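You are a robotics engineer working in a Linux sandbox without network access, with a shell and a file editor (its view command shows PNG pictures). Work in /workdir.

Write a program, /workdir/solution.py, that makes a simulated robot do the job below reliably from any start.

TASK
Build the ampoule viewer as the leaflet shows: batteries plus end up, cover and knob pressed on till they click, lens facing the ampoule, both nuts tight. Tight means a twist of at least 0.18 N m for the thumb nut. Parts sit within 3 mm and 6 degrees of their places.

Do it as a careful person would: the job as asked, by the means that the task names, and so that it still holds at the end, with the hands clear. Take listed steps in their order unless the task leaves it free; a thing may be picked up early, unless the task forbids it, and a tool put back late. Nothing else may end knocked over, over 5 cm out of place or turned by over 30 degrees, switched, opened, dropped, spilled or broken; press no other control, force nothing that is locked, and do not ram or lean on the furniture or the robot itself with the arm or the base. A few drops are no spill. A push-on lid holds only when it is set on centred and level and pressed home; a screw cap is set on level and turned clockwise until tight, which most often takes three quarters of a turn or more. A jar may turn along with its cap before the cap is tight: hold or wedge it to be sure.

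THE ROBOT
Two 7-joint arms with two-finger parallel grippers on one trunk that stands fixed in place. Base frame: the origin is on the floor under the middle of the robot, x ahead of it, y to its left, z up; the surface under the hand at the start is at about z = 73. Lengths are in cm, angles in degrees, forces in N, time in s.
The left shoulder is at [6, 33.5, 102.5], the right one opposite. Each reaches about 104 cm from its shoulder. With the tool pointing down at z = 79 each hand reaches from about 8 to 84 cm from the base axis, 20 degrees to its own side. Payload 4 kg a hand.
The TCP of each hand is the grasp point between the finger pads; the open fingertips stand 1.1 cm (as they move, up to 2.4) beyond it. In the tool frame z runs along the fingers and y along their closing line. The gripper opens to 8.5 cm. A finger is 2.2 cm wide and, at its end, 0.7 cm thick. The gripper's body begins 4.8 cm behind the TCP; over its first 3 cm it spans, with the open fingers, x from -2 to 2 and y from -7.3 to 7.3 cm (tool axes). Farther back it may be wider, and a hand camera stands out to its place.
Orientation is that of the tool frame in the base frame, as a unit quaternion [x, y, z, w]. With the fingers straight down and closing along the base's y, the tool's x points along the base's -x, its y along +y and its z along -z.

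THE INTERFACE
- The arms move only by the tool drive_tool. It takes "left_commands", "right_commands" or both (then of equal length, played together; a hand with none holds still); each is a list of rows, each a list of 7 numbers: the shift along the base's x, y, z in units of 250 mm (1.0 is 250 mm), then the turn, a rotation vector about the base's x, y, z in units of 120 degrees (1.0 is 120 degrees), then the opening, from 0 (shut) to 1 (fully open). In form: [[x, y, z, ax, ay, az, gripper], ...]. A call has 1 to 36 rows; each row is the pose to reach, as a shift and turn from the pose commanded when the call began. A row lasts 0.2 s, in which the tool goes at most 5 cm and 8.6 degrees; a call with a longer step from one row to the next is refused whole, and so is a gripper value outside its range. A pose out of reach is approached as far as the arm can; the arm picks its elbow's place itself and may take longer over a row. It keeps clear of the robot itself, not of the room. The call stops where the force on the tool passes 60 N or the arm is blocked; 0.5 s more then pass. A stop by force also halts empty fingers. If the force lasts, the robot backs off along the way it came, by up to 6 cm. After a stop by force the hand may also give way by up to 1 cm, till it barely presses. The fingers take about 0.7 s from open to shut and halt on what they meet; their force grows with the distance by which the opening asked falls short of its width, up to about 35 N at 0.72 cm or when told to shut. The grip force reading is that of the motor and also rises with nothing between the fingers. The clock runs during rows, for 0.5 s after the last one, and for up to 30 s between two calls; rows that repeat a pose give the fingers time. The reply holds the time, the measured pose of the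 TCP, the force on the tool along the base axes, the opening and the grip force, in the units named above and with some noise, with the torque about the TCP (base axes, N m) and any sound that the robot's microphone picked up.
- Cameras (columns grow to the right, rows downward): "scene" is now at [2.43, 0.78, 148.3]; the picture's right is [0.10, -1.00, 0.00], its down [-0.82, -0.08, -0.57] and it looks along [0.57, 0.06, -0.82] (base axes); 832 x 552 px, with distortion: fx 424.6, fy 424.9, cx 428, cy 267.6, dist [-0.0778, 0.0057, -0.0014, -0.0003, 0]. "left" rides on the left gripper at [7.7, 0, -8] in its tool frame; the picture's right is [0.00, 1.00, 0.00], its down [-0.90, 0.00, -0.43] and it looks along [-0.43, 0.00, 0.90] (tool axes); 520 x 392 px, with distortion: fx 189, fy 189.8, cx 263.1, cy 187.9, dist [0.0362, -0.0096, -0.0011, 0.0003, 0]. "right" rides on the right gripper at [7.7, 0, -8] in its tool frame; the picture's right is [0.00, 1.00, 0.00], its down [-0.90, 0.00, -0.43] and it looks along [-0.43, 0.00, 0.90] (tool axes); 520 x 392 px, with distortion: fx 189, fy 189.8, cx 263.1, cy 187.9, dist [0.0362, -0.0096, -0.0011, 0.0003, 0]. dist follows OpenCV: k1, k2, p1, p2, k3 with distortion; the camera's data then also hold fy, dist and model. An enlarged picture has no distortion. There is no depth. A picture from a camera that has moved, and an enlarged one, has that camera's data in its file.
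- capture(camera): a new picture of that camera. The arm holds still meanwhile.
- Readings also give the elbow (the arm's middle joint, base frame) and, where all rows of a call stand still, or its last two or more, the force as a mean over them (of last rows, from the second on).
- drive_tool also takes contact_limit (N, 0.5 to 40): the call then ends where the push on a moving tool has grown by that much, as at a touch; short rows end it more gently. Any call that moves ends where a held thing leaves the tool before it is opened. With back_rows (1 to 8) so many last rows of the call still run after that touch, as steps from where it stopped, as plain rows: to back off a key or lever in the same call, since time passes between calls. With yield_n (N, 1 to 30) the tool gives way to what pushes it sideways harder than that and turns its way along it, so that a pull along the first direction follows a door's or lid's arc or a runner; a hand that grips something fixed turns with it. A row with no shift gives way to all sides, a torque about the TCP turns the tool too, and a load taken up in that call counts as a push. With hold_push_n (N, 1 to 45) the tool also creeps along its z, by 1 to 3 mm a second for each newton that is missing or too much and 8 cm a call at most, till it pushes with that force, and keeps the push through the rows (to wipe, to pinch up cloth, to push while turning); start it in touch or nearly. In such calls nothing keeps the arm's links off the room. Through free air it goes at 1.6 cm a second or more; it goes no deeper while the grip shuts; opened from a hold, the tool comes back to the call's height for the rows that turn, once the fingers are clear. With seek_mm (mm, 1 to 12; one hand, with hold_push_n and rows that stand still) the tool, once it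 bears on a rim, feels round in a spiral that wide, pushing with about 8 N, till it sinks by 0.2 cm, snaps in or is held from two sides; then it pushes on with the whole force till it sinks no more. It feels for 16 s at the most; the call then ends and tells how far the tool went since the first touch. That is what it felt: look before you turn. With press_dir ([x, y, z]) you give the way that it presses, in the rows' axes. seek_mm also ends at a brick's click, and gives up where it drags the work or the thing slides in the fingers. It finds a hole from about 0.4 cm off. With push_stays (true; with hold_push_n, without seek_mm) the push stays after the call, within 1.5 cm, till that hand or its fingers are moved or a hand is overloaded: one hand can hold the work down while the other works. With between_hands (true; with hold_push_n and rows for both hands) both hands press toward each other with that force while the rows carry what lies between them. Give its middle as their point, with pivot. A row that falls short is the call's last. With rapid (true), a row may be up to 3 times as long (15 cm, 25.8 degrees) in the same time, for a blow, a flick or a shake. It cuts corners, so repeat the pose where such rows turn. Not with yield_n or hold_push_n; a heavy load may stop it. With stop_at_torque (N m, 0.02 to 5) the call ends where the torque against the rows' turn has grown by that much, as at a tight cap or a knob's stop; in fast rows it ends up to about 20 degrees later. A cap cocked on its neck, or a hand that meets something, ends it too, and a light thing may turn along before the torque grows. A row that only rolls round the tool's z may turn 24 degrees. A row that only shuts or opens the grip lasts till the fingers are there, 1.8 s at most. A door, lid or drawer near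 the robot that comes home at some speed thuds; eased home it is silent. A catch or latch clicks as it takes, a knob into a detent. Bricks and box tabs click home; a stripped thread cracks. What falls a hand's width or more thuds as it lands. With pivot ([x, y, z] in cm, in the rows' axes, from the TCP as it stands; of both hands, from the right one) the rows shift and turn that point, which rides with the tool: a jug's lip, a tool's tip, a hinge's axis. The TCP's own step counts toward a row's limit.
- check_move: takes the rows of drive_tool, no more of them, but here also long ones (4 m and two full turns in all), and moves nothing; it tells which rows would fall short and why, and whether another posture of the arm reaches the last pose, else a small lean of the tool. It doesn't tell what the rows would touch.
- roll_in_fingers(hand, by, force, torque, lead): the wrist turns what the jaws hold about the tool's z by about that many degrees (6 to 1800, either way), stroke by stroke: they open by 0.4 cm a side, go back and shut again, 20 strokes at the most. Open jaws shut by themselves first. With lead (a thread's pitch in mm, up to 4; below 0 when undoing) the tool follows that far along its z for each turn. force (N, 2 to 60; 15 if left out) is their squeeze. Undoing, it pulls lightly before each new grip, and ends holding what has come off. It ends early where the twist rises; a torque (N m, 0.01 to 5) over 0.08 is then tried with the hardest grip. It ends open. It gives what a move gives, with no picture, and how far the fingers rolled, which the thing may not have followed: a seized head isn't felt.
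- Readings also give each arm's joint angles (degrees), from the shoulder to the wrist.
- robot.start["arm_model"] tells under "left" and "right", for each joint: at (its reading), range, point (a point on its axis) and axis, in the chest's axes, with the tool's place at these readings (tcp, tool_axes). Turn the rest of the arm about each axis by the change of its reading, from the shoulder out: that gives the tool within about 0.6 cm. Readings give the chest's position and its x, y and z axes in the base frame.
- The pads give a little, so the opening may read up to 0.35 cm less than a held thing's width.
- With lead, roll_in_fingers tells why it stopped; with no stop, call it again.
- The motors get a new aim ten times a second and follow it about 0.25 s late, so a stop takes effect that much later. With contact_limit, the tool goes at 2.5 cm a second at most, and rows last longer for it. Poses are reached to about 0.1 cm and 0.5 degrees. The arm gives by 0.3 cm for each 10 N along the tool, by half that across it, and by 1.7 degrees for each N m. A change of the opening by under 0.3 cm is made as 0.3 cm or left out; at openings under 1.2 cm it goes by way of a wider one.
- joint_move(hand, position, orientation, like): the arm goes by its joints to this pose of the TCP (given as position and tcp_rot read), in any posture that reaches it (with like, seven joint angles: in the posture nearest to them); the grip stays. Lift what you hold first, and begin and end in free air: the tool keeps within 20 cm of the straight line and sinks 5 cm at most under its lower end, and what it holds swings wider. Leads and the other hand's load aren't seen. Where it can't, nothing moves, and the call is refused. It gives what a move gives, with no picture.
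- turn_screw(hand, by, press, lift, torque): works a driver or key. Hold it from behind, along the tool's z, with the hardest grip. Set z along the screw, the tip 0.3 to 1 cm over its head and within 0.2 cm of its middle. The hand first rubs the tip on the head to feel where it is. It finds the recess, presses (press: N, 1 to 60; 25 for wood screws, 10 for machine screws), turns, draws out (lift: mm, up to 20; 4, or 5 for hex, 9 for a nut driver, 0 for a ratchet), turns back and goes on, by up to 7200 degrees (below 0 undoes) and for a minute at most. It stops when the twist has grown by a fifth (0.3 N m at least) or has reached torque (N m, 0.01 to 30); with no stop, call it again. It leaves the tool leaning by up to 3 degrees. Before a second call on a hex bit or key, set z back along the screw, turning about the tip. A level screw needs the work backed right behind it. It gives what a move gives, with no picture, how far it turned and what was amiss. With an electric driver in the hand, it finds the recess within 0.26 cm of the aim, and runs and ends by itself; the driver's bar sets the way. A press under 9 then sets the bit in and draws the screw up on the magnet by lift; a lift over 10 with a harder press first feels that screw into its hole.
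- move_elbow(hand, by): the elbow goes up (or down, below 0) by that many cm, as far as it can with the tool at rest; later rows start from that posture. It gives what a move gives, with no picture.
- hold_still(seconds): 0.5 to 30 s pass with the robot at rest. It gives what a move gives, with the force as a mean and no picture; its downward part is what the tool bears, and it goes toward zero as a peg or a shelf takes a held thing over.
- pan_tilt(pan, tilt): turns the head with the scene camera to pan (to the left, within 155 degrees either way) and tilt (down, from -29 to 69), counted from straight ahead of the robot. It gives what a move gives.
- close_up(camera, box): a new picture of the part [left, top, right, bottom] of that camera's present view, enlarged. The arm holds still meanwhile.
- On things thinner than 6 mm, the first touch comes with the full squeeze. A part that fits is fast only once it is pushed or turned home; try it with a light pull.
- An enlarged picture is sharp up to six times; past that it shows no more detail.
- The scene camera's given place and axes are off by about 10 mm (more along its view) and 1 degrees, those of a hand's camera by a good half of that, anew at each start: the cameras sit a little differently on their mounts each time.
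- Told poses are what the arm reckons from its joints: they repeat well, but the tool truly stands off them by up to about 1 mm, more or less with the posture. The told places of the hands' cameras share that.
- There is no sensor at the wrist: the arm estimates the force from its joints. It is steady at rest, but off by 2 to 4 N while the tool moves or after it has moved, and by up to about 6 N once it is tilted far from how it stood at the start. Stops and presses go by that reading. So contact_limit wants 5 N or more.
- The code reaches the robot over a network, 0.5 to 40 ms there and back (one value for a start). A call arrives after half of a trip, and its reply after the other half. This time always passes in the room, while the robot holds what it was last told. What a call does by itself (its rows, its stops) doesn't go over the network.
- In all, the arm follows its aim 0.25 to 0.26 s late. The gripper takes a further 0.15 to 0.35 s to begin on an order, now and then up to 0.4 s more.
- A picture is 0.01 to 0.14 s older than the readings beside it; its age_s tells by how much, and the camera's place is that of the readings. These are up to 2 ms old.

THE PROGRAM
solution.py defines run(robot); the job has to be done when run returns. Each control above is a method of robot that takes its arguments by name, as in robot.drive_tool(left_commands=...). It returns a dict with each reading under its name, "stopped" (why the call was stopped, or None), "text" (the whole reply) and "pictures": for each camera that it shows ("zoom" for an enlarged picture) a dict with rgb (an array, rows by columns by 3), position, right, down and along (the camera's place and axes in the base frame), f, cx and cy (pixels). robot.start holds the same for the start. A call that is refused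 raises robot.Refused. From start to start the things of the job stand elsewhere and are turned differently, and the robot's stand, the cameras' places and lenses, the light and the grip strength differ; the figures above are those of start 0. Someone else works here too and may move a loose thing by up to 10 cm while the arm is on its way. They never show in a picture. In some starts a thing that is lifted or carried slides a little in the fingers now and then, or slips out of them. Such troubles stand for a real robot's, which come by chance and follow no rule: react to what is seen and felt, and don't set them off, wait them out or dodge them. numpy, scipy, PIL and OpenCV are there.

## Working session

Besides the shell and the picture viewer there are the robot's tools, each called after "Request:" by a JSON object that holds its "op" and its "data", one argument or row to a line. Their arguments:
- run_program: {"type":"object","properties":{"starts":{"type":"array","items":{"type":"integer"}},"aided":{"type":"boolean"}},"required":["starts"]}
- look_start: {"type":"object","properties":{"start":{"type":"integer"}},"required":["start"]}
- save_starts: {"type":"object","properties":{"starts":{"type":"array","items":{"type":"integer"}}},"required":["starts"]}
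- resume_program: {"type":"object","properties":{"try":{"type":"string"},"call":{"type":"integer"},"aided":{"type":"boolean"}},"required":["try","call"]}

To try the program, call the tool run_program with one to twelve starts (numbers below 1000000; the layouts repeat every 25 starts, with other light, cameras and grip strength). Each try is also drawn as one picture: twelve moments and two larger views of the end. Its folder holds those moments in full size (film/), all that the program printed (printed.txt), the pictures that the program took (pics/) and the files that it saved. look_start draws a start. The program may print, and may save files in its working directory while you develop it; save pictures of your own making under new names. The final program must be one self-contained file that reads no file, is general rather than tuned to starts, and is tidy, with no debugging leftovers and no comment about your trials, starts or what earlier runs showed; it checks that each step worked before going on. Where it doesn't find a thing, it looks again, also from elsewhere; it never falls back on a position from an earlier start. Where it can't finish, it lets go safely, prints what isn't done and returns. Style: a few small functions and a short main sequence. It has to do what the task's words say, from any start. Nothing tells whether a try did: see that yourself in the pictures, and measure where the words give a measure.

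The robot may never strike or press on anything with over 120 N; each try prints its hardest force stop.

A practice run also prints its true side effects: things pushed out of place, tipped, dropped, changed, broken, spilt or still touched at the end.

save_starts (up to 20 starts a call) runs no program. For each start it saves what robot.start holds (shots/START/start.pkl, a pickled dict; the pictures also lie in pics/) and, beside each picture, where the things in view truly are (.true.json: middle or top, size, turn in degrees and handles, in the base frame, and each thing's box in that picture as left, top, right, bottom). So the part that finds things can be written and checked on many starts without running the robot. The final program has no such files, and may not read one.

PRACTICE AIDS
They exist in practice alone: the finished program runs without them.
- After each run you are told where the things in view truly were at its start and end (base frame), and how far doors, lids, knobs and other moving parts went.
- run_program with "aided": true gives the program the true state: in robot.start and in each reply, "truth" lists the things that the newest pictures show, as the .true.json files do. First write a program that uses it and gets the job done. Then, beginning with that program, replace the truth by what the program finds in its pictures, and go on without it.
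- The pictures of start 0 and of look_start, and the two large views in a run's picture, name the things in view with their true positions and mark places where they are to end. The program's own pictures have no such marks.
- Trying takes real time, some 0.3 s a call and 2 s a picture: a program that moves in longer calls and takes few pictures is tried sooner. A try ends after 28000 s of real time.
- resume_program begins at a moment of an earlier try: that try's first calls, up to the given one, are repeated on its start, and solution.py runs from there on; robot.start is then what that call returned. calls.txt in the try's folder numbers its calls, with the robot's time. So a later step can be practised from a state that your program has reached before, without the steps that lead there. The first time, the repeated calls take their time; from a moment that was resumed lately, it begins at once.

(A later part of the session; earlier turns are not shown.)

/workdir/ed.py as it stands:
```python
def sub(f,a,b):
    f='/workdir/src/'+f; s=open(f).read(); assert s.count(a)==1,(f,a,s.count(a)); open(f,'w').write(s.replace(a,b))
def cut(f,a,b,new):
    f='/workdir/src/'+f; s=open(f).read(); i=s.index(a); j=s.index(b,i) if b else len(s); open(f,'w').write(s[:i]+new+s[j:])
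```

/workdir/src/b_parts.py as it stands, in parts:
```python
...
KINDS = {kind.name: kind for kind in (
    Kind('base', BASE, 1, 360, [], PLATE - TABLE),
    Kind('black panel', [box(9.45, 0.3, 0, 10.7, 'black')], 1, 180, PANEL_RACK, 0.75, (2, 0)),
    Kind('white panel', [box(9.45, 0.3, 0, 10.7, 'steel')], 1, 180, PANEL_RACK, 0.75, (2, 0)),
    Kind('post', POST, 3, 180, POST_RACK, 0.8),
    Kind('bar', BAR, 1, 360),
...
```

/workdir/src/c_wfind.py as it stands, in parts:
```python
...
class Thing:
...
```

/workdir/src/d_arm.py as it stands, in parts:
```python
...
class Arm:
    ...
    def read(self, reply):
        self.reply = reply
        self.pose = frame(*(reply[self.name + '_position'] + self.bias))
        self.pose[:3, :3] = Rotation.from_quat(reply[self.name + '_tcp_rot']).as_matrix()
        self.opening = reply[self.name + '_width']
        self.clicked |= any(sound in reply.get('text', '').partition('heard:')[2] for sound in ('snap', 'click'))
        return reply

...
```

```bash
cd /workdir && cat src/f_plan.py src/g_job.py; cat hook.py build.py
```

```text
# ---------------------------------------------------------------- choosing a hold

# The tool's turn about the part; the width between the pads; the pads' height on it; how far the tips go past that.
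GRIPS = {
    'post': [(0, 1.98, 9.9, 1.3), (90, 2.38, 9.9, 1.3)],
    'black panel': [(0, 0.3, 9.4, 1.3)],
    'white panel': [(0, 0.3, 9.4, 1.3)],
    'battery': [(0, 2.58, 4.2, 0.6)],
    'cover': [(0, 4.18, 1.7, 1.0)],
    'knob': [(0, 2.16, 1.2, 0.6)],
    'cup': [(0, 3.18, 1.9, 0.9)],
    'stalk': [(0, 1.2, 3.0, 0.9)],
    'ampoule': [(0, 1.6, 3.1, 0.8)],
    'lens': [(0, 1.0, 5.6, 1.0), (90, 4.95, 4.02, 0.9)],
    'bar': [(0, 5.0, 0.95, 0.65), (180, 5.0, 0.95, 0.65)],
    'nut': [(0, 2.52, 0.95, 0.6)],
}
HOVER = 6.0     # above the grip, where the hand looks at a part before it takes it
PLAY = 1.5      # how much wider than a part the fingers open
LEANS = (0, 10, -10, 20, -20, 30)
STEEP = (-55, -65)      # the leans from which a quarter turn sets a fallen part up

Hold = namedtuple('Hold', 'cost thing arm grasp width pick put')


def grasps(kind, leans):
    for yaw, width, height, depth in GRIPS[kind.name]:
        for lean in leans:
            back = tip_length(width) - depth + 1.1 * np.tan(np.radians(abs(lean)))
            yield abs(lean) / 8, width, frame(z=height) @ tool(0, 0, 0, yaw, lean) @ frame(z=-back)


def fallen_grasps(kind, leans):
    """Across a fallen part's middle, the fingers' lowest corner clear of the ground both now and once it is set up."""
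    piece = bulk(kind.shape)
    width = np.ptp(corners([piece])[:, 1])
    corner = frame(max(corners(kind.shape)[:, 0].min() + 1.45, 0), 0, max(piece.at[2, 3] - 1.1, 0.2))
    for yaw, lean in [(yaw, lean) for yaw in ((0,) if leans is STEEP else (0, 180)) for lean in leans]:
        yield abs(lean) / 8, width, corner @ tool(0, 0, 0, yaw, lean) @ frame(-1.1 * np.sign(lean), 0, -tip_length(width))


def stance(arm, poses, grasp, opening, rise, obstacles):
    """The cost and the part's frame for the best of some poses in which an arm can hold a part."""
    best = np.inf, None
    for pose in poses:
        T, high = pose @ grasp, frame(z=rise) @ pose @ grasp
        if arm.reaches(T) and arm.reaches(high):
            gaps = clearances(apply(T, hand_points(opening)), obstacles)
            unseen = hidden(obstacles, (high @ MOUNT)[:3, 3], pose[:3, 3] + grid(0.6, 0.6) + [0, 0, rise / 2], 0).mean()
            cost = 2 * (np.maximum(1.5 - gaps, 0) ** 2).sum() + 3 * unseen + abs(arm.twist(T) - 100) / 300
            if gaps.min() > 0.12 and cost < best[0]:
                best = cost, pose
    return best


def plan(bench, thing, goals, rise, leans):
    """The best hold by which an arm can take a thing and lower it, from a height, to one of some goals."""
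    obstacles = bench.obstacles(but=thing) + placed(FURNITURE, bench.base.pose @ frame(z=TABLE - PLATE))
    best = Hold(np.inf, *[None] * 6)
    for cost, width, grasp in (fallen_grasps if thing.kind.righted else grasps)(thing.kind, leans):
        for arm in bench.arms:
            if cost < best.cost:
                taking, pick = stance(arm, alike(thing.kind, thing.pose), grasp, width + PLAY, HOVER, obstacles + thing.stand)
                if cost + taking < best.cost:
                    putting, put = stance(arm, goals, grasp, width + 1, rise, obstacles)
                    best = min(best, Hold(cost + taking + putting, thing, arm, grasp, width, pick, put), key=lambda hold: hold.cost)
    return best if best.arm else None


def free_spots(bench, thing):
    """Places on the bare table before the base that have room round them, the best first."""
    view, middle = bench.overview(), bench.base.place - [22, 0, PLATE - TABLE]
    spots = grid(10, 2) * [1, 2.5, 1] + middle
    empty = colour_score(view, grid(3, 1), np.full(49, 'table'), spots)
    room = np.min([distance(piece, spots + [0, 0, 1]) for piece in bench.obstacles(but=thing)], 0) - thing.kind.shape[0].half[:2].max()
    merit = np.minimum(room, 7) * empty - 0.08 * norm(spots - middle)
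    return [spots[k] for k in np.argsort(-merit)[:12] if room[k] > 1]


def plan_righting(bench, thing, spot):
    return plan(bench, thing, [frame(*spot, turn) @ thing.kind.righted[1] for turn in range(0, 360, 15)], 4.5, STEEP)


def plan_aside(bench, thing, yaw=0):
    """A hold that brings a thing to a free spot. A fallen one is tipped back there, or else first laid crosswise."""
    for spot in free_spots(bench, thing):
        if not thing.kind.righted:
            hold = plan(bench, thing, alike(thing.kind, frame(*spot, yaw)), 4.5, LEANS)
        elif not (hold := plan_righting(bench, thing, spot)):
            crosswise = [frame(*spot, turn) for turn in (90, -90) if plan_righting(bench, Thing(thing.kind, frame(*spot, turn)), spot)]
            hold = plan(bench, thing, [T for pose in crosswise for T in alike(thing.kind, pose)], 4.5, LEANS)
        if hold:
            return hold
    return None


# ---------------------------------------------------------------- taking a part

HIGH = 10.0     # above this height the hand has room to look from the side


def settle(view, thing, others):
    """Fit a thing closely to a hand's view, leaning as its stand allows, and rate it."""
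    kind, start, options = thing.kind, frame(*thing.place, yaw_of(thing.pose)), []
    for lean in {0, kind.sway[0], -kind.sway[0]}:
        thing.pose = fit([view], kind.shape, start @ frame(roll=lean), [0.2, 0.2, 0.03, *kind.sway, 3 * bool(kind.period)], 0.3,
                         others + placed(kind.stand, start), prior=start)
        options.append((rate(view, thing, others), thing.pose))
    thing.rating, thing.pose = max(options, key=lambda option: option[0])
    return thing


def inspect(bench, arm, thing):
    """Find a thing again from close by, and measure it."""
    others, places = bench.obstacles(but=thing), bench.places(*thing.place[:2], 2.5, 0.2)
    view = arm.look(corners(placed(thing.kind.shape, thing.pose), 2))
    found = [option for kind in bench.kinds(thing.name) for option in search(view, kind, places, others, 3, 0.15)]
    options = [settle(view, option, others) for option in (Thing(thing.kind, thing.pose), *found)]
    best = max(options, key=lambda option: option.rating + 0.03 * (option is options[0]))
    LOG('inspect', thing.name, SHOW(thing.pose), '->', SHOW(best.pose), best.rating, '[' + ' '.join('%d:%.2f' % ([k is o.kind for k in bench.kinds(thing.name) + [o.kind]].index(True), o.rating) for o in options) + ']')  #DBG
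    KEEP(view, best.shape, 'inspect ' + thing.name)  #DBG
    if best.rating < PLAIN:
        bench.disprove(thing)
        raise Trouble(f'the {thing.name} is not where it was seen')
    thing.kind, thing.pose, thing.rating = best.kind, best.pose, best.rating


def approach(bench, hold):
    """Bring the hand over a thing and look; the hold as it fits what is seen, or none if the thing rests otherwise."""
    arm, thing, kind = hold.arm, hold.thing, hold.thing.kind
    LOG('plan', thing.name + '_' * bool(kind.righted), arm.name, 'cost', hold.cost, 'w', hold.width, SHOW(hold.pick @ hold.grasp), SHOW(hold.put @ hold.grasp))  #DBG
    bench.make_way(arm)
    arm.asked = min(hold.width + PLAY, FULL_OPENING)
    arm.travel(arm.aside(frame(z=HOVER) @ hold.pick @ hold.grasp, 4 * (corners(thing.shape)[:, 2].max() > TABLE + HIGH)))
    inspect(bench, arm, thing)
    pick = min(alike(thing.kind, thing.pose, 1), key=lambda T: norm(step_of(inv(T) @ hold.pick)[3:]))
    change = step_of(inv(hold.pick) @ pick)
    return hold._replace(pick=pick) if thing.kind is kind and norm(change[:3]) < 0.9 and norm(change[3:]) < 0.35 else None


def measure_hold(bench, arm, jarred=False, standing=False):
    """See where the held part sits between the pads: it may have slid down, or turned where it met something."""
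    level = frame(*arm.pose[:3, 3], yaw_of(arm.pose))
    shape, others = placed(arm.load, inv(level) @ arm.pose), bench.obstacles()
    seen, _ = outline(placed(shape, level), (arm.pose @ MOUNT)[:3, 3], 0.5, placed(hand_shape(arm.opening, False), arm.pose))
    view = arm.look(np.vstack([seen - [0.8, 0.8, 2], seen + 0.8]))
    level = frame(*arm.pose[:3, 3], yaw_of(arm.pose))
    slides = [level @ frame(z=-0.08 * k) for k in ([0] if standing else range(-8, 32))]
    scores = [match(view, placed(shape, T), others) + 0.05 * np.allclose(T, level) for T in slides]
    size = np.ptp(corners(shape), axis=0).max()
    spreads = ([0.1, 0.03, 0.02, 0.5, 0.2, 0.5] if standing else
               [0.08, 0.03, 0.15, 0.5, size / 4, 0.5] if jarred else [0.03, 0.03, 0.06, 0.5, 0.2, 0.5])
    T = fit([view], shape, slides[np.argmax(scores)], spreads, 0.6 if jarred else 0.25, others)
    LOG('hold', arm.thing.name, 'J' * jarred + 'S' * standing, SHOW(inv(level) @ T), round(max(scores), 2), round(match(view, placed(shape, T), others), 2), 'SLID' * int(abs((T - level)[2, 3]) > 0.15))  #DBG
    KEEP(view, placed(shape, T), 'hold ' + arm.thing.name)  #DBG
    arm.carry(arm.thing, inv(arm.pose) @ T @ inv(level) @ arm.pose @ arm.held)


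def seize(bench, hold):
    """Lower the open fingers round a thing and shut them on it."""
    arm, thing, T = hold.arm, hold.thing, hold.pick @ hold.grasp
    arm.width = hold.width
    arm.go(frame(z=HOVER - 1) @ T, frame(z=3.5) @ T)
    arm.feel(T)
    if arm.short_of(T) < 0.35:
        arm.grip(max(hold.width - (0.4 if thing.name == 'ampoule' else 0.9), 0))
    LOG('gripped', thing.name, round(arm.opening - hold.width, 2), arm.reply[arm.name + '_finger_force'], SHOW(inv(arm.pose) @ T))  #DBG
    if abs(arm.opening - hold.width) > min(0.3, hold.width / 2):
        if thing.rating < CLEAR:
            bench.disprove(thing)
        raise Trouble(f'the fingers did not get round the {thing.name}')
    arm.carry(thing, nudge(step_of(inv(arm.pose) @ T) * [1, 0, 1, 0, 1, 0]) @ inv(hold.grasp))


def take(bench, hold):
    arm, thing = hold.arm, hold.thing
    seize(bench, hold)
    bench.racks += thing.stand
    measure_hold(bench, arm, standing=True)
    thing.pose = arm.pose @ arm.held
    arm.go(frame(z=3) @ arm.pose, pace=1)


def release(arm):
    arm.thing = None
    arm.grip(max(arm.opening, arm.width) + 1)
    arm.go(frame(z=4.5) @ arm.pose, pace=1.5)


# ---------------------------------------------------------------- setting it down

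SEATED = 0.22       # a part that rests higher than this has not gone home

# Where a part is tried next if it does not go in as aimed.
PROBES = [frame(x, y, 0, yaw) for x, y, yaw in (
    (0, 0, 0), (0, 0, 0), (0, 0.1, 0), (0, -0.1, 0), (0.1, 0, 0), (-0.1, 0, 0), (0, 0, 0.8), (0, 0, -0.8),
    (0.15, 0.15, 0), (-0.15, -0.15, 0), (0.15, -0.15, 0), (-0.15, 0.15, 0))]


def sight(bench, arm, step, goal):
    """From above the goal on the base: the frame of the seat as the hand's camera sees it."""
    seat, high = arm.base @ goal, goal[2, 3] + step.entry > HIGH
    arm.travel(arm.aside(frame(z=step.entry + (3 if high else 4.5)) @ seat @ inv(arm.held), 4.5 * high))
    measure_hold(bench, arm)
    sites = apply(inv(goal), [goal[:3, 3] + [0, y, step.entry] for y in step.sites])
    built = placed([piece for thing in [bench.base, *bench.fitted] for piece in thing.shape], inv(bench.base.pose @ goal))
    near = sorted(built, key=lambda piece: norm(piece.at[:3, 3] - sites).min())
    hosts = [piece._replace(drawn=piece.drawn and distance(piece, sites).min() < 2.5) for piece in near]
    views = [arm.look(apply(seat, site + grid(2.5, 5))) for site in sites]
    seen = fit(views, hosts, seat, [0.15, 0.15, 0.03, 0.03, 0.03, 0.3], 0.3, placed(arm.load, arm.pose))
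    LOG('seat', step.name, SHOW(inv(seat) @ seen), [round(float(agreement([v], placed(hosts, seen), placed(arm.load, arm.pose))), 2) for v in views])  #DBG
    for k, v in enumerate(views): KEEP(v, placed(hosts + [p._replace(drawn=False) for p in placed(arm.load, inv(seen) @ arm.pose)], seen), f'seat {step.name}', k)  #DBG
    return seen


def lower(bench, arm, seat, entry):
    """Let the held part down, slowly where it may touch; tells whether it came to rest on its seat, else lifts it again."""
    def gap():
        return (arm.pose @ arm.held - seat)[2, 3]

    # A panel is seen edge-on, so that a slide in the fingers does not show.
    slack = 2.5 if 'panel' in arm.thing.name and entry > HIGH else SEATED
    arm.go(frame(z=entry + 2.2) @ seat @ inv(arm.held), pace=0.7)
    if not any(arm.feel(frame(z=entry + height) @ seat @ inv(arm.held), 8, 0.3) for height in (1.0, 0.35)):
        LOG('  aim error', SHOW(inv(seat) @ arm.pose @ arm.held))  #DBG
        for level, pace in ((entry - 0.6, 0.15), (1.0, 0.5), (-0.7, 0.15)):
            if level < gap() and arm.feel(frame(z=level - gap()) @ arm.pose, 8, pace):
                break
    if gap() > slack:
        LOG('  stuck at', SHOW(inv(seat) @ arm.pose @ arm.held))  #DBG
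        measure_hold(bench, arm, jarred=True)
    if SEATED < gap() < 0.7 * entry:
        arm.feel(frame(z=-0.7 - gap()) @ arm.pose, 12, 0.15)
    LOG('stopped', arm.thing.name, SHOW(inv(seat) @ arm.pose @ arm.held))  #DBG
    if gap() < slack:
        return True
    arm.go(frame(z=entry + 2.2 - gap()) @ arm.pose, pace=1)
    return False


def set_down(bench, arm, pose):
    """Let the held thing go at a pose on the table or in its rack."""
    thing, entry = arm.thing, 0.5 + 3 * bool(arm.thing.stand)
    arm.travel(frame(z=entry + 3) @ pose @ inv(arm.held))
    for probe in PROBES:
        measure_hold(bench, arm)
        if lower(bench, arm, pose @ probe, entry):
            break
    else:
        arm.feel(frame(z=-entry - 3) @ arm.pose)
    release(arm)
    thing.pose = pose


def set_aside(bench, hold):
    thing = hold.thing
    bench.strayed.add(thing.name)
    thing.kind = next(kind for kind in reversed(bench.kinds(thing.name)) if kind.shape is thing.kind.shape)
    set_down(bench, hold.arm, hold.put)
    if tilt_of(hold.put) > 45:
        thing.kind, thing.pose = thing.kind.righted[0], hold.put @ inv(thing.kind.righted[1])


# ---------------------------------------------------------------- the job

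THREAD = 0.6        # how far a nut runs down its rod
TIGHT = 0.18        # N m


def stands_at(bench, arm, thing, goal):
    """Look whether a part stands at its goal on the base, if need be from a second place."""
    seat, shape = arm.base @ goal, thing.kind.shape
    others = placed(solids([bench.base, *bench.fitted]), arm.base @ inv(bench.base.pose))
    for _ in range(2):
        view = arm.look(corners(placed(shape, seat), 1))
        T = fit([view], shape, seat, [0.08, 0.08, 0.08, 0.5, 0.5, 2 * bool(thing.kind.period)], 0.3, others)
        LOG('SEATED', thing.name, SHOW(inv(seat) @ T), 'rate', match(view, placed(shape, T), others))  #DBG
        KEEP(view, placed(shape, T), 'seated ' + thing.name)  #DBG
        if match(view, placed(shape, T), others) > SURE:
            return True
        arm.go(arm.above(frame(z=3) @ arm.pose))
    return False


def insert(bench, hold, step, goal):
    """Bring the held part home. If it slips out and drops into its place, take hold of it there."""
    arm, thing = hold.arm, hold.thing
    try:
        for probe in PROBES:
            seat = sight(bench, arm, step, goal) @ probe
            arm.clicked = False
            if lower(bench, arm, seat, step.entry):
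                return
        raise Trouble(f'the {step.name} does not go home')
    except Slip:
        release(arm)
        if not stands_at(bench, arm, thing, goal):
            raise
        seize(bench, hold._replace(pick=arm.base @ goal))


def press(arm):
    """Push down harder and harder till it clicks."""
    for force in (16, 26, 36):
        if not arm.clicked:
            arm.feel(frame(z=-2.2) @ arm.pose, force, 0.12)
            LOG('pressed', force, arm.clicked, arm.pose[2, 3])  #DBG


def snap_on(arm):
    """Press the held part on, in the grip and failing that with the shut fingertips; tells whether it clicked."""
    top = arm.pose @ arm.held @ frame(z=corners(arm.thing.kind.shape)[:, 2].max())
    press(arm)
    release(arm)
    if not arm.clicked:
        arm.grip(0)
        arm.go(frame(*top[:3, 3] + [0, 0, 0.8] - apply(arm.pose, [0, 0, tip_length(0)])) @ arm.pose, pace=1)
        press(arm)
        arm.go(frame(z=3) @ arm.pose)
    return arm.clicked


def twist(arm, by, force, torque):
    """Roll the held nut clockwise; tells whether the torque was reached."""
    return 'torque' in (arm.read(arm.robot.roll_in_fingers(hand=arm.name, by=by, force=force, torque=torque, lead=1.0))['stopped'] or '')


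def tighten(arm):
    """Run the held nut down its rod; tells whether it then withstands the hardest grip's twist."""
    for _ in range(3):
        any(twist(arm, 1800, 15, 1.55 * TIGHT) for _ in range(4))
        tight = twist(arm, 90, 60, 1.2 * TIGHT) and abs(arm.reply['fingers rolled']) < 30
        if tight:
            break
    release(arm)
    return tight


# A part's frame on the base; how far above that it is clear of what takes it; where along the rods the two meet;
# how it is made fast.
Step = namedtuple('Step', 'name seat entry sites fasten', defaults=[(0,), None])
STEPS = [
    Step('post', frame(0, -PITCH, -0.4, 90), 13.8),
    Step('post', frame(0, 0, -0.4, 90), 12.7),
    Step('post', frame(0, PITCH, -0.4, 90), 13.8),
    Step('black panel', frame(0, PITCH / 2, 0, 90), 10.8, (-PITCH / 2, PITCH / 2)),
    Step('white panel', frame(0, -PITCH / 2, 0, 90), 10.8, (-PITCH / 2, PITCH / 2)),
    Step('battery', frame(-9, 10.3, 0.2), 3.4),
    Step('battery', frame(-9, 7.3, 0.2), 3.4),
    Step('knob', frame(-9, -9.5, 0.3), 1.0, fasten=snap_on),
    Step('cover', frame(-9, 8.8, 2.95, 90), 2.3, fasten=snap_on),
    Step('stalk', frame(-9.8, 0, 0), 1.15),
    Step('cup', frame(-5.2, 0, 0), 0.6),
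    Step('ampoule', frame(-5.2, 0, 1.1), 1.7),
    Step('lens', frame(-9.8, 0, 2.8, 90), 1.2),
    Step('bar', frame(-0.7, 0, 10.8, -90), 2.6, (-PITCH, PITCH)),
    Step('nut', frame(0, PITCH, 13.0), 0.4, fasten=tighten),
    Step('nut', frame(0, -PITCH, 13.0), 0.4, fasten=tighten),
]


def fit_in(bench, hold, step):
    """Bring the held part home, make it fast and see that it stands there."""
    arm, thing, goal = hold.arm, hold.thing, inv(bench.base.pose) @ hold.put
    insert(bench, hold, step, goal)
    if step.fasten is None:
        release(arm)
    elif not step.fasten(arm):
        bench.faults.append(f'the {step.name} is in its place, but may not be fast')
    goal = goal @ frame(z=-THREAD * (step.name == 'nut'))
    if not stands_at(bench, arm, thing, goal):
        raise Slip(thing)
    thing.kind, thing.pose = bare(thing.kind), bench.base.pose @ goal
    bench.loose.remove(thing)
    bench.fitted.append(thing)
    bench.stale = step.name == 'white panel'      # the last of the tall things that may have hidden others


def next_hold(bench, step):
    """The hold for the next move, and whether it is the step itself. Before that come whatever lies on the plate, a part
    that no one hand can bring to its seat as it rests, and its neighbours if no hand gets at it."""
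    seat, leans = bench.base.pose @ step.seat, (0,) if step.name == 'nut' else LEANS
    things = sorted(bench.find(step.name), key=lambda thing: -thing.rating)
    movable = [thing for thing in bench.loose if thing.name in GRIPS and 'panel' not in thing.name and thing.rating > CLEAR]
    for thing in movable:
        if thing.place[2] > PLATE - 0.3 and (hold := plan_aside(bench, thing)):
            return hold, False
    holds = [plan(bench, thing, alike(thing.kind, seat), step.entry + 3, leans) for thing in things if not thing.kind.righted]
    if any(holds):
        return min(filter(None, holds), key=lambda hold: hold.cost + 30 * max(0.55 - hold.thing.rating, 0)), True
    near = sorted((norm(thing.place - things[0].place), k, thing) for k, thing in enumerate(movable) if thing not in things)
    for thing in things * ('panel' not in step.name) + [thing for gap, _, thing in near if gap < 14]:
        if hold := plan_aside(bench, thing, yaw_of(seat)):
            return hold, False
    raise Trouble(f'no hand can take the {step.name}')


def install(bench, step):
    if bench.stale:
        bench.survey()
    for _ in range(10):
        hold, last = next_hold(bench, step)
        if hold := approach(bench, hold):
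            take(bench, hold)
            if last:
                return fit_in(bench, hold, step)
            set_aside(bench, hold)
    raise Trouble(f'the {step.name} does not get to its place')


def let_go(bench):
    """After a mishap: put back what a hand still holds, and take the hands away."""
    bench.stale = True
    for arm in bench.arms:
        arm.short_of(tool(26, 70 * arm.side, 104)) > 5 and bench.robot.capture(camera=arm.name)  #DBG
        with suppress(Trouble, bench.robot.Refused):
            if arm.thing:
                set_down(bench, arm, arm.thing.pose)
        with suppress(Trouble, bench.robot.Refused):
            if arm.thing or arm.asked < arm.opening - 0.12:
                release(arm)
        with suppress(Trouble, bench.robot.Refused):
            arm.park()


def persist(bench, job, *details):
    """Do a job, beginning it anew after a mishap; tells whether it got done."""
    for _ in range(8):
        try:
            job(bench, *details)
            return True
        except (Trouble, bench.robot.Refused) as trouble:
            print(f'Trouble: {trouble}.')
            LOG('TROUBLE', trouble)  #DBG
            if isinstance(trouble, Slip):
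                bench.strayed.add(trouble.name)
            let_go(bench)
    return False


def run(robot):
    bench, steps = Bench(robot), list(STEPS)
    if persist(bench, Bench.find_base) and persist(bench, Bench.calibrate):
        while steps and persist(bench, install, steps[0]):
            steps.pop(0)
    let_go(bench)
    undone = bench.faults + [f'the {step.name} is not fitted' for step in steps]
    print('Not done: ' + '; '.join(undone) + '.' if undone else 'The viewer is built.')
    bench.overview()  #DBG
    bench.close_view(corners(bench.base.shape, 2))  #DBG


import time as _time, pickle as _pickle, traceback as _tb
np.set_printoptions(precision=3, suppress=True, linewidth=200)
_N = [0]
def LOG(*a):
    with open('log.txt', 'a') as f:
        print(f'[{_N[0]}]', *[round(float(x), 3) if isinstance(x, (float, np.floating)) else x for x in a], file=f)
def SHOW(T):
    e = Rotation.from_matrix(T[:3, :3]).as_euler('ZYX', degrees=True)
    return '(%.2f %.2f %.2f | %.1f %.1f %.1f)' % (*T[:3, 3], *e)
_K = [0]
def KEEP(view, shape, text, k=''):
    im = np.ascontiguousarray(view.rgb.astype(np.uint8)[:, :, ::-1])
    P, D = outline(shape, view.eye, 7 / view.scale(shape[0].at[:3, 3]), view.blockers)
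    for u in view.project(P):
        if abs(u).max() < 5000: cv2.circle(im, tuple(np.round(u * 16).astype(int).tolist()), 10, (255, 0, 255), -1, cv2.LINE_AA, 4)
    cv2.putText(im, f'{_N[0]} {text}', (3, 16), 0, .6, (0, 0, 255), 2, cv2.LINE_AA)
    cv2.imwrite(f'k{_N[0]:03d}{k}_{text.replace(" ", "_")}.jpg', im)
    _pickle.dump(dict(told=view.told, pose=view.pose, f=view.f, centre=view.centre, rgb=view.rgb.astype(np.uint8), table=view.table, blockers=[tuple(p) for p in view.blockers], shape=[tuple(p) for p in shape]), open(f'k{_N[0]:03d}{k}.pkl', 'wb'))
class _Spy:
    def __init__(s, r): s._r = r; s.start = r.start; s.Refused = r.Refused; s.truth = r.start.get('truth')
    def __getattr__(s, n):
        def f(**k):
            t = _time.time(); r = getattr(s._r, n)(**k); _N[0] += 1
            if 'truth' in r: s.truth = r['truth']
            if n not in ('close_up', 'capture'):
                h = k.get('hand') or ('left' if 'left_commands' in k else 'right')
                rows = k.get(h + '_commands')
                std = ('time_s', 'left', 'right', 'chest', 'head')
                extra = ' / '.join(l for l in r.get('text', '').split('\n') if not l.startswith(std))
                LOG('  .', n[:5], h[0], {a: b for a, b in k.items() if 'commands' not in a and a != 'hand'} or '', f'{len(rows)}r' if rows else '', 't', r.get('time_s'), r.get(h + '_position'), 'F', r.get(h + '_wrist_force'), 'w', r.get(h + '_width'), r.get(h + '_finger_force'), 'j7', r.get(h + '_joint angles', [0])[-1], extra)
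            return r
        return f
_run = run
def run(robot):
    t = _time.time()
    try:
        _run(_Spy(robot))
    except Exception:
        LOG(_tb.format_exc()[-700:])
    finally:
        LOG('real time', _time.time() - t, 'cpu', _time.process_time())
import glob,sys
src=''.join(open(f).read() for f in sorted(glob.glob('/workdir/src/*.py')))
if sys.argv[1:]==['final']:
    src=''.join(l for l in src.splitlines(True) if '#DBG' not in l)
else:
    src+=''.join(open(f).read() for f in sys.argv[1:])+open('/workdir/hook.py').read()
open('/workdir/solution.py','w').write(src)
compile(src,'solution.py','exec')
```

```bash
cd /workdir && cat t18.py; echo ------; cat t19.py; echo ------; cat t20.py; echo -----; cat x_drop.py; echo ----; cat x1.py; echo ---; cat dev.py; cat l.sh v.sh m.py; ls runs | tail -40; nproc
```

```text
"""first survey of stored runs, against the truth"""
from dev import *
import re,multiprocessing as mp
def num(s): 
    a=[float(x) for x in s.replace('|',' ').split()]; return frame(*a)
class Fake:
    def __init__(s,d,k):
        s.L=pics(d); s.k=k; s.start={'pictures':{'scene':pic(s.L[k])}}
    def capture(s,**k): s.k+=1; return {'pictures':{'scene':pic(s.L[s.k-1])}}
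    def close_up(s,**k): s.k+=1; return {'pictures':{'zoom':pic(s.L[s.k-1])}}
def bench_of(d,which=1):
    log=open(glob.glob('runs/'+d)[0]+'/log.txt').read()
    L=pics(d); sc=[i for i,f in enumerate(L[:-6]) if f.endswith('scene.png') and all(g.endswith('zoom.png') and abs(json.load(open(g[:-4]+'.json'))['position'][2]-148)<8 for g in L[i+1:i+7])]
    b=Bench.__new__(Bench); b.robot=Fake(d,sc[which-1 if which>0 else which]); b.arms=[]; b.lens=b.robot.start['pictures']['scene']
    b.fix=num(re.findall(r'scene fix \((.*?)\)',log)[-1]); b.base=Thing('base',num(re.findall(r'calib \w+ \(.*?\) \((.*?)\)',log)[-1]))
    b.fitted,b.loose,b.disproved,b.racks,b.dropped=[],[],[],[],set()
    return b
def one(d):
    import dev; dev.LOG=lambda *a:None
    b=bench_of(d); t0=time.process_time(); b.survey(); tr=truth(int(d.split('start')[1])%25); out=[]
    for t in b.loose:
        if t.name in GRIPS:
            e=min([norm((T-t.pose)[:2,3]) for n,T in tr if n==t.name]+[99])
            if e>1 or t.rating<.55: out.append('%s%s r%d'%('FALSE(%.0f,%.0f) '%tuple(t.place[:2])*int(e>1),t.name,100*t.rating))
    for n,T in tr:
        if not any(t.name==n and norm((T-t.pose)[:2,3])<1 for t in b.loose): out.append('miss %s(%.0f,%.0f)'%(n,*T[:2,3]))
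    return '%s %.0fs vials %d | '%(d,time.process_time()-t0,len(b.named('vial')))+'; '.join(out)
if __name__=='__main__':
    D=sys.argv[1:] or [os.path.basename(d) for d in sorted(glob.glob('runs/01[678]*'))]
    with mp.Pool(os.cpu_count()) as p: print('\n'.join(p.map(one,D)))
------
from t18 import *
ims=[]
for d in ('016_start25','018_start50','017_start33','017_start36'):
    b=bench_of(d); b.overview(); close=[(b.close_view(r),p) for r,p in b.tiles()]
    T=[T for n,T in truth(int(d.split('start')[1])%25) if n=='lens'][0]
    v,pl=min(close,key=lambda c:norm(c[1]-T[:3,3]).min())
    t=Thing('lens',T); print(d,SHOW(T),rate(v,t,b.base.shape),likeness(v,t.shape,STILL,.3),colour_score(v,*surface(v,t.shape,(),6),STILL),[(SHOW(x.pose),x.rating) for x in search(v,'lens',pl,b.base.shape,5)])
    ims.append(crop(v,[t.shape],380,2))
sheet(ims,'m1.png',4)
------
from t18 import *
END={50:[('post',56.9,38,75.4),('battery',67.4,28.2,74.3),('stalk',62.2,-14.2,73.6),('lens',56.4,11.1,75.4),('ampoule',48.8,-9.9,73.7),('nut',56.2,7.4,75.9),('knob',58.2,-14.3,74.1)],
51:[('battery',62,27.7,74.3),('cup',66.8,-9.3,74.6),('stalk',63.2,-17.9,73.6),('ampoule',48.3,-9.8,78.3)],
53:[('stalk',64.5,-10.5,75.2),('lens',57.5,-10.5,75.4),('knob',69.9,-16,74.1)],
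55:[('battery',63.4,8.3,74.3),('cup',53.9,11.1,76.2),('lens',43.1,-25.1,73.8),('ampoule',47,-22.7,73.7)],
57:[('post',57.1,21.7,74),('battery',72.3,13.2,74.3),('cup',64.4,-18.1,74.6),('stalk',39.6,-15.3,73.6),('lens',51.5,-29.6,75.2),('knob',54.1,-9.7,75.5)],
59:[('post',54,8,75.6),('battery',49.7,29.3,75.5),('lens',70.5,5.4,74.1),('nut',54.5,15.1,75.3)]}
if __name__=='__main__':
  ims=[]
  for s,L in END.items():
    b=bench_of(f'018_start{s}',-1); b.overview(); close=[(b.close_view(r),p) for r,p in b.tiles()]
    for n,*p in L:
        v,pl=min(close,key=lambda c:norm(c[1].mean(0)-p))
        im=crop(v,[placed([box(.02,.02,0,.02)],frame(*p))],220,4.2); ims.append(label(im,f'{s} {n}'))
  sheet(ims,'m1.png',7)
-----


_drive, DROPS, _rng = Arm.drive, {}, np.random.default_rng(5)
def _dropping(self, frames, **options):
    if self.thing and DROPS.get(self.thing.name) and len(frames) > 9 and not options:
        DROPS[self.thing.name] -= 1
        k = int(_rng.integers(3, len(frames) - 3))
        turns = [Rotation.from_matrix(T[:3, :3] @ self.pose[:3, :3].T).as_rotvec(degrees=True) for T in frames]
        rows = [[*((T - self.pose)[:3, 3] / 25), *(turn / 120), min(1, (self.asked + 2.2 * (i >= k)) / FULL_OPENING)] for i, (T, turn) in enumerate(zip(frames, turns))][:k + 5]
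        LOG('INJECT drop', self.thing.name, 'row', k, 'of', len(frames), SHOW(frames[min(k + 1, len(frames) - 1)] @ self.held), 'step', (frames[min(k + 1, len(frames) - 1)] - frames[k])[:3, 3])
        self.read(self.robot.drive_tool(**{self.name + '_commands': np.array(rows).tolist()}))
        frames = [self.pose] * 5
    return _drive(self, frames, **options)
Arm.drive = _dropping
----


def run(robot):
    global _rng
    bench = Bench(robot)
    bench.find_base(); bench.calibrate(); bench.survey()
    seed = int(robot.start['left_position'][0] * 100)
    _rng = np.random.default_rng(seed)
    pace = 3.5 if seed % 2 else 1.5
    LOG('PACE', pace)
    for k in (2, 5, 9, 12, 11, 10, 7, 14, 8, 3):
        step = STEPS[k]
        try:
            def choose():
                for thing in bench.named(step.name):
                    hold = plan(bench, thing, bench.base.pose @ step.seat, step.entry + 3, LEANS, bench.arms)
                    if hold: return thing, hold
                raise Trouble('none')
            hold = fetch(bench, choose)
            arm = hold.arm
            thing = arm.thing
            DROPS[step.name] = 1
            T = frame(z=step.entry + 3) @ hold.put @ inv(arm.held)
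            ends = [arm.above(arm.pose), arm.above(T)]
            inner = [frame(x=min(TURNING - end[0, 3], 0)) @ end for end in ends]
            arm.go(ends[0], *inner, ends[1], T, pace=pace)
            LOG('no drop'); set_down(bench, arm, thing.pose)
        except Slip as t:
            bench.loose.remove(thing)
            let_go(bench)
            bench.overview()
            LOG('TRUTH', [(t['name'], t['centre'], t['tilt'], t['yaw']) for t in robot.truth if step.name in t['name']])
        except Trouble as t:
            LOG('TROUBLE', t); let_go(bench)
    bench.overview()
    for room, places in bench.tiles():
        v = bench.close_view(room); KEEP(v, bench.base.shape, 'tile')
    bench.overview()
    import pickle
    pickle.dump(dict(base=bench.base.pose, fix=bench.fix, table=bench.table, truth=robot.truth, loose=[(t.name, t.pose) for t in bench.loose], racks=[tuple(p) for p in bench.racks]), open('state.pkl', 'wb'))
---
import json,glob,os,sys,pickle,time
import numpy as np, cv2
np.set_printoptions(precision=3,suppress=True,linewidth=200)
exec(compile(''.join(open(f).read() for f in sorted(glob.glob('/workdir/src/*.py'))),'/workdir/all_src.py','exec'))
open('/workdir/all_src.py','w').write(''.join(open(f).read() for f in sorted(glob.glob('/workdir/src/*.py'))))
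def pic(path):
    p=json.load(open(path[:-4]+'.json')); p['rgb']=cv2.imread(path)[:,:,::-1].copy(); return p
def rp(run,n):
    return pic(glob.glob(f'/workdir/runs/{run:03d}_*/pics/{n:03d}_*.png')[0])
def draw(view,shapes,up=1,others=(),gap=None):
    im=cv2.resize(view.rgb.astype(np.uint8),None,fx=up,fy=up,interpolation=cv2.INTER_CUBIC)
    for sh in shapes:
        P,D=outline(sh,view.eye,gap or 6/up/view.scale(sh[0].at[:3,3]),[*view.blockers,*others])
        for u in (view.project(P)+.5)*up-.5:
            if abs(u).max()<5000: cv2.circle(im,tuple(np.round(u*16).astype(int).tolist()),12,(255,0,255),-1,cv2.LINE_AA,4)
    return im
def sheet(ims,out,cols=3,scale=1):
    h=max(i.shape[0] for i in ims);w=max(i.shape[1] for i in ims)
    M=np.zeros((h*((len(ims)+cols-1)//cols),w*cols,3),np.uint8)
    for k,i in enumerate(ims): M[k//cols*h:k//cols*h+i.shape[0],k%cols*w:k%cols*w+i.shape[1]]=i
    if scale!=1: M=cv2.resize(M,None,fx=scale,fy=scale,interpolation=cv2.INTER_AREA)
    cv2.imwrite(out,M[:,:,::-1])
def label(im,t):
    im=np.ascontiguousarray(im); cv2.putText(im,t,(3,14),0,.5,(255,0,0),1,cv2.LINE_AA); return im
def ortho(view,z,x0,x1,y0,y1,k=40,T=np.eye(4)):
    X,Y=np.meshgrid(np.arange(x1,x0,-1/k),np.arange(y1,y0,-1/k),indexing='ij')
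    return sample(view.rgb,view.project(apply(T,np.stack([X,Y,0*X+z],-1)))).astype(np.uint8)
def dimfit(views,make,dims,T,free,spreads,reach=.15,fix_spreads=None,pose_sd=0,iters=8,others=()):
    """fit dimensions too; views may get own small shifts (pose_sd) grouped by place"""
    dims=dict(dims);K=len(free)
    groups={}
    for v in views: groups.setdefault(tuple(np.round(v.told[:3,3]/2)),[]).append(v)
    G=list(groups.values());N=12+K+6*len(G)
    fix=inv(views[0].told)@views[0].pose; own=np.zeros((len(G),6)); told={id(v):v.told.copy() for v in views}
    d2r=np.array([1,1,1]+[np.pi/180]*3)
    sig=np.r_[np.array(spreads)*d2r,(np.zeros(6) if fix_spreads is None else np.array(fix_spreads)*d2r),[.3]*K,np.tile([pose_sd]*3+[pose_sd/60]*3,len(G))]
    st=np.maximum(sig,1e-6)**-2;T0=T.copy()
    for span in [*np.geomspace(reach,.05,iters),.05,.05]:
        H=np.diag(st);b=-st*np.r_[step_of(inv(T0)@T),step_of(fix)*(fix_spreads is not None),np.zeros(K),own.ravel()]
        sh=placed(make(dims),T);pert=[placed(make({**dims,k:dims[k]+.001}),T) for k in free];res=[]
        for gi,g in enumerate(G):
          for v in g:
            for i,pc in enumerate(sh):
                if not pc.drawn: continue
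                P,L,e,w=edge_gaps(v,[pc],span,placed([q._replace(half=q.half-[.06,.06,.06]) for j,q in enumerate(sh) if j!=i],np.eye(4))+list(others))
                if not len(P): continue
                loc=apply(inv(pc.at),P)/np.maximum(pc.half,1e-9)*(pc.half>0)
                J=np.zeros((len(P),N));J[:,:6]=rows_for(T,P,L);J[:,6:12]=-rows_for(v.pose,P,L)
                for k in range(K):
                    q=pert[k][i];J[:,12+k]=((apply(q.at,loc*q.half)-P)*L).sum(1)/.001
                J[:,12+K+6*gi:18+K+6*gi]=J[:,6:12]
                H+=.25*(J.T*w)@J;b+=.25*(J.T*w)@e;res.append(np.c_[e,w])
        s=np.linalg.solve(H,b);T=T@nudge(s[:6])
        if fix_spreads is not None: fix=fix@nudge(s[6:12])
        for k,n in enumerate(free): dims[n]+=s[12+k]
        own+=s[12+K:].reshape(-1,6)
        for gi,g in enumerate(G):
            for v in g: v.mount(fix@nudge(own[gi]))
    r=np.vstack(res);sd=np.sqrt(np.diag(np.linalg.inv(H)))
    print('rms px',np.sqrt((r[:,0]**2*r[:,1]).sum()/r[:,1].sum()).round(3),'mean w',r[:,1].mean().round(2))
    print({n:(round(dims[n],3),round(sd[12+k],3)) for k,n in enumerate(free)}.__repr__().replace('np.float64','').replace('((','(').replace('), (',' ±').replace('))',')'))
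    return dims,T,fix,own
def handeye(V,shape,T):
    from scipy.optimize import least_squares
    seen=[]
    for v in V:
        t=snap(v,shape,T,3,(-2,0,2)); t=fit([v],shape,t,[1,1,.7,1,1,2],.8); seen.append(v.back@t)
    def res(x):
        return np.concatenate([step_of(inv(T@frame(*x[6:8],0,x[8]))@v.told@nudge(x[:6])@s)*[1,1,1,15,15,15] for v,s in zip(V,seen)]+[x[:6]*[.05,.05,.05,3,3,3]])
    r=least_squares(res,np.zeros(9),loss='soft_l1',f_scale=.1);x=r.x
    for v in V: v.mount(nudge(x[:6]))
    return T@frame(*x[6:8],0,x[8])
NAMES={'dimmer knob':'knob','thumb nut':'nut','white panel':'white panel','lamp bar':'bar','spinner cup':'cup','test ampoule':'ampoule','grooved post':'post','battery cover':'cover','lens stalk':'stalk','black panel':'black panel','battery':'battery','magnifying lens':'lens','parts holder':'holder'}
def truth(s):
    out=[]
    for f in sorted(glob.glob(f'/workdir/shots/{s}/pics/*.true.json')):
        for t in json.load(open(f))['things']:
            T=frame(*t['centre'][:2],t['foot_top_z'][0],t['yaw']);n=NAMES[t['name']]
            if n in KINDS and not any(n==m and norm((T-U)[:3,3])<.3 for m,U in out): out.append((n,T))
    return out
def pics(d):
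    d=glob.glob('/workdir/runs/'+d)[0]
    return [f for f in sorted(glob.glob(d+'/pics/*.png'),key=lambda f:int(f.split('/')[-1].split('_')[0])) if '/000_' not in f]
def data(s):
    L=pics(f'00[78]_start{s}'); return [pic(f) for f in L]
def startpic(s,cam): return pic(glob.glob(f'/workdir/runs/00[78]_start{s}/pics/000_{cam}.png')[0])
def SHOW(T):
    e = Rotation.from_matrix(T[:3, :3]).as_euler('ZYX', degrees=True)
    return '(%.2f %.2f %.2f | %.1f %.1f %.1f)' % (*T[:3, 3], *e)
def LOG(*a): print(*a)
def crop(view,shapes,size=150,margin=1.0):
    px=view.project(corners(shapes[0],margin));c=(px.min(0)+px.max(0))/2;h=(px.max(0)-px.min(0)).max()/2
    v=View.__new__(View);v.__dict__.update(view.__dict__);k=size/2/h
    v.rgb=cv2.warpAffine(view.rgb,np.array([[k,0,size/2-k*c[0]],[0,k,size/2-k*c[1]]]),(size,size),flags=cv2.INTER_CUBIC).clip(0,255)
    v.f=view.f*k;v.centre=(view.centre-c)*k+size/2;v.size=np.array([size,size]);return draw(v,shapes)
def kept(run,n):
    d=pickle.load(open(glob.glob(f'/workdir/runs/{run}*/k{n:03d}.pkl')[0],'rb'));T=d['told']
    v=View(dict(right=T[:3,0],down=T[:3,1],along=T[:3,2],position=T[:3,3],f=d['f'],cx=d['centre'][0],cy=d['centre'][1],rgb=d['rgb']),inv(T)@d['pose'],d['table'],True)
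    v.blockers=[Piece(*p) for p in d['blockers']];return v,[Piece(*p) for p in d['shape']]
#!/bin/bash
# l.sh run [all]: the log without (or with) the robot's calls
for f in /workdir/runs/$1*/log.txt; do echo "== $f"; if [ -z "$2" ]; then grep -v "  \. " $f | cut -c1-${W:-230}; else cut -c1-${W:-260} $f; fi; done
#!/bin/bash
# v.sh run from to : the full log between two calls, shortened
W=400 ./l.sh $1 all | awk -F'[][]' -v a=$2 -v b=$3 '($2>=a && $2<=b)' | grep -v "aim error" | sed "s/; the commanded pose.*//; s/the force on the tool changed by as much as was asked/TOUCH/; s/'contact_limit'/cl/; s/ (left hand)//; s/ (right hand)//; s/  \. drive//" | cut -c1-${W:-190}
import sys,glob,cv2,numpy as np,os
# usage: m.py cols scale run:pattern ...   montage of kept overlays (kNNN) or pictures (pNNN)
cols=int(sys.argv[1]);sc=float(sys.argv[2]);fs=[]
for a in sys.argv[3:]:
    r,ps=a.split(':');d=glob.glob('/workdir/runs/'+r)[0]
    for p in ps.split(','):
        fs+=sorted(glob.glob(f'{d}/pics/{p[1:]}*.png') if p[0]=='p' else glob.glob(f'{d}/film/{p[1:]}*') if p[0]=='f' else glob.glob(f'{d}/{p}*.jpg'))
ims=[cv2.resize(cv2.imread(f),(int(520*sc),int(392*sc)),interpolation=cv2.INTER_AREA) for f in fs];h,w=ims[0].shape[:2]
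M=np.zeros((h*((len(ims)+cols-1)//cols),w*cols,3),np.uint8)
for k,i in enumerate(ims): M[k//cols*h:k//cols*h+h,k%cols*w:k%cols*w+w]=i
if os.path.exists('/workdir/m1.png'): os.remove('/workdir/m1.png')
cv2.imwrite('/workdir/m1.png',M);print([f.split('/')[-1] for f in fs])
008_start4
008_start5
008_start6
008_start7
008_start8
008_start9
009_start1
010_start1
011_start0
011_start1
011_start4
012_start0
013_start1
013_start27
013_start4
013_start9
014_start27
015_start27
016_start25
016_start27
016_start28
016_start30
016_start31
016_start32
017_start26
017_start27
017_start28
017_start29
017_start30
017_start32
017_start33
017_start34
017_start35
017_start36
018_start50
018_start51
018_start53
018_start55
018_start57
018_start59
2
```

```bash
cd /workdir && export OMP_NUM_THREADS=1 && python3 - <<'E'
from ed import *
s=open('t18.py').read()
s=s.replace("b.base=Thing('base',","b.base=Thing(KINDS['base'],")
s=s.replace("b.fitted,b.loose,b.disproved,b.racks,b.dropped=[],[],[],[],set()","b.fitted,b.loose,b.disproved,b.racks,b.strayed,b.faults=[],[],[],[],set(),[]")
open('t18.py','w').write(s)
E
time python3 t18.py
```

```text
016_start25 25s vials 8 | miss ampoule(46,-21)
016_start27 23s vials 8 | miss battery(74,19); miss cup(74,13); miss lens(75,1); miss ampoule(54,-27)
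016_start28 26s vials 9 | battery r42; miss ampoule(54,-37); miss knob(72,-14)
016_start30 26s vials 8 | FALSE(47,-7) stalk r47; miss stalk(74,-14); miss ampoule(37,-27); miss knob(75,3)
016_start31 24s vials 8 | post r40; miss battery(75,3); miss ampoule(57,-32)
016_start32 27s vials 8 | miss ampoule(58,-38)
017_start26 26s vials 8 | miss ampoule(40,-30)
017_start27 25s vials 8 | miss battery(74,19); miss cup(74,13); miss lens(75,1); miss ampoule(54,-27)
017_start28 27s vials 9 | miss ampoule(54,-37); miss knob(72,-14)
017_start29 26s vials 8 | miss ampoule(43,-24)
017_start30 26s vials 8 | FALSE(50,48) stalk r36; miss stalk(74,-14); miss ampoule(37,-27); miss knob(75,3)
017_start32 27s vials 8 | miss ampoule(58,-38)
017_start33 26s vials 8 | lens r46; miss cup(74,-3); miss ampoule(53,-25)
017_start34 27s vials 8 | FALSE(50,58) stalk r41; miss stalk(46,-0); miss ampoule(48,-21)
017_start35 26s vials 8 | FALSE(71,7) post r31; miss post(54,34); miss ampoule(49,-28)
017_start36 27s vials 8 | FALSE(85,-22) stalk r41; lens r39; miss stalk(75,16); miss ampoule(54,-28)
018_start50 25s vials 8 | miss ampoule(46,-21)
018_start51 26s vials 8 | miss ampoule(40,-30)
018_start53 28s vials 9 | miss ampoule(54,-37); miss knob(72,-14)
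018_start55 27s vials 8 | FALSE(50,49) stalk r36; miss stalk(74,-14); miss ampoule(37,-27); miss knob(75,3)
018_start57 28s vials 8 | miss ampoule(58,-38)
018_start59 26s vials 8 | white panel r38; FALSE(50,58) stalk r37; miss stalk(46,-0); miss ampoule(48,-21)
real	5m14.952s
user	9m31.941s
sys	0m3.118s
```

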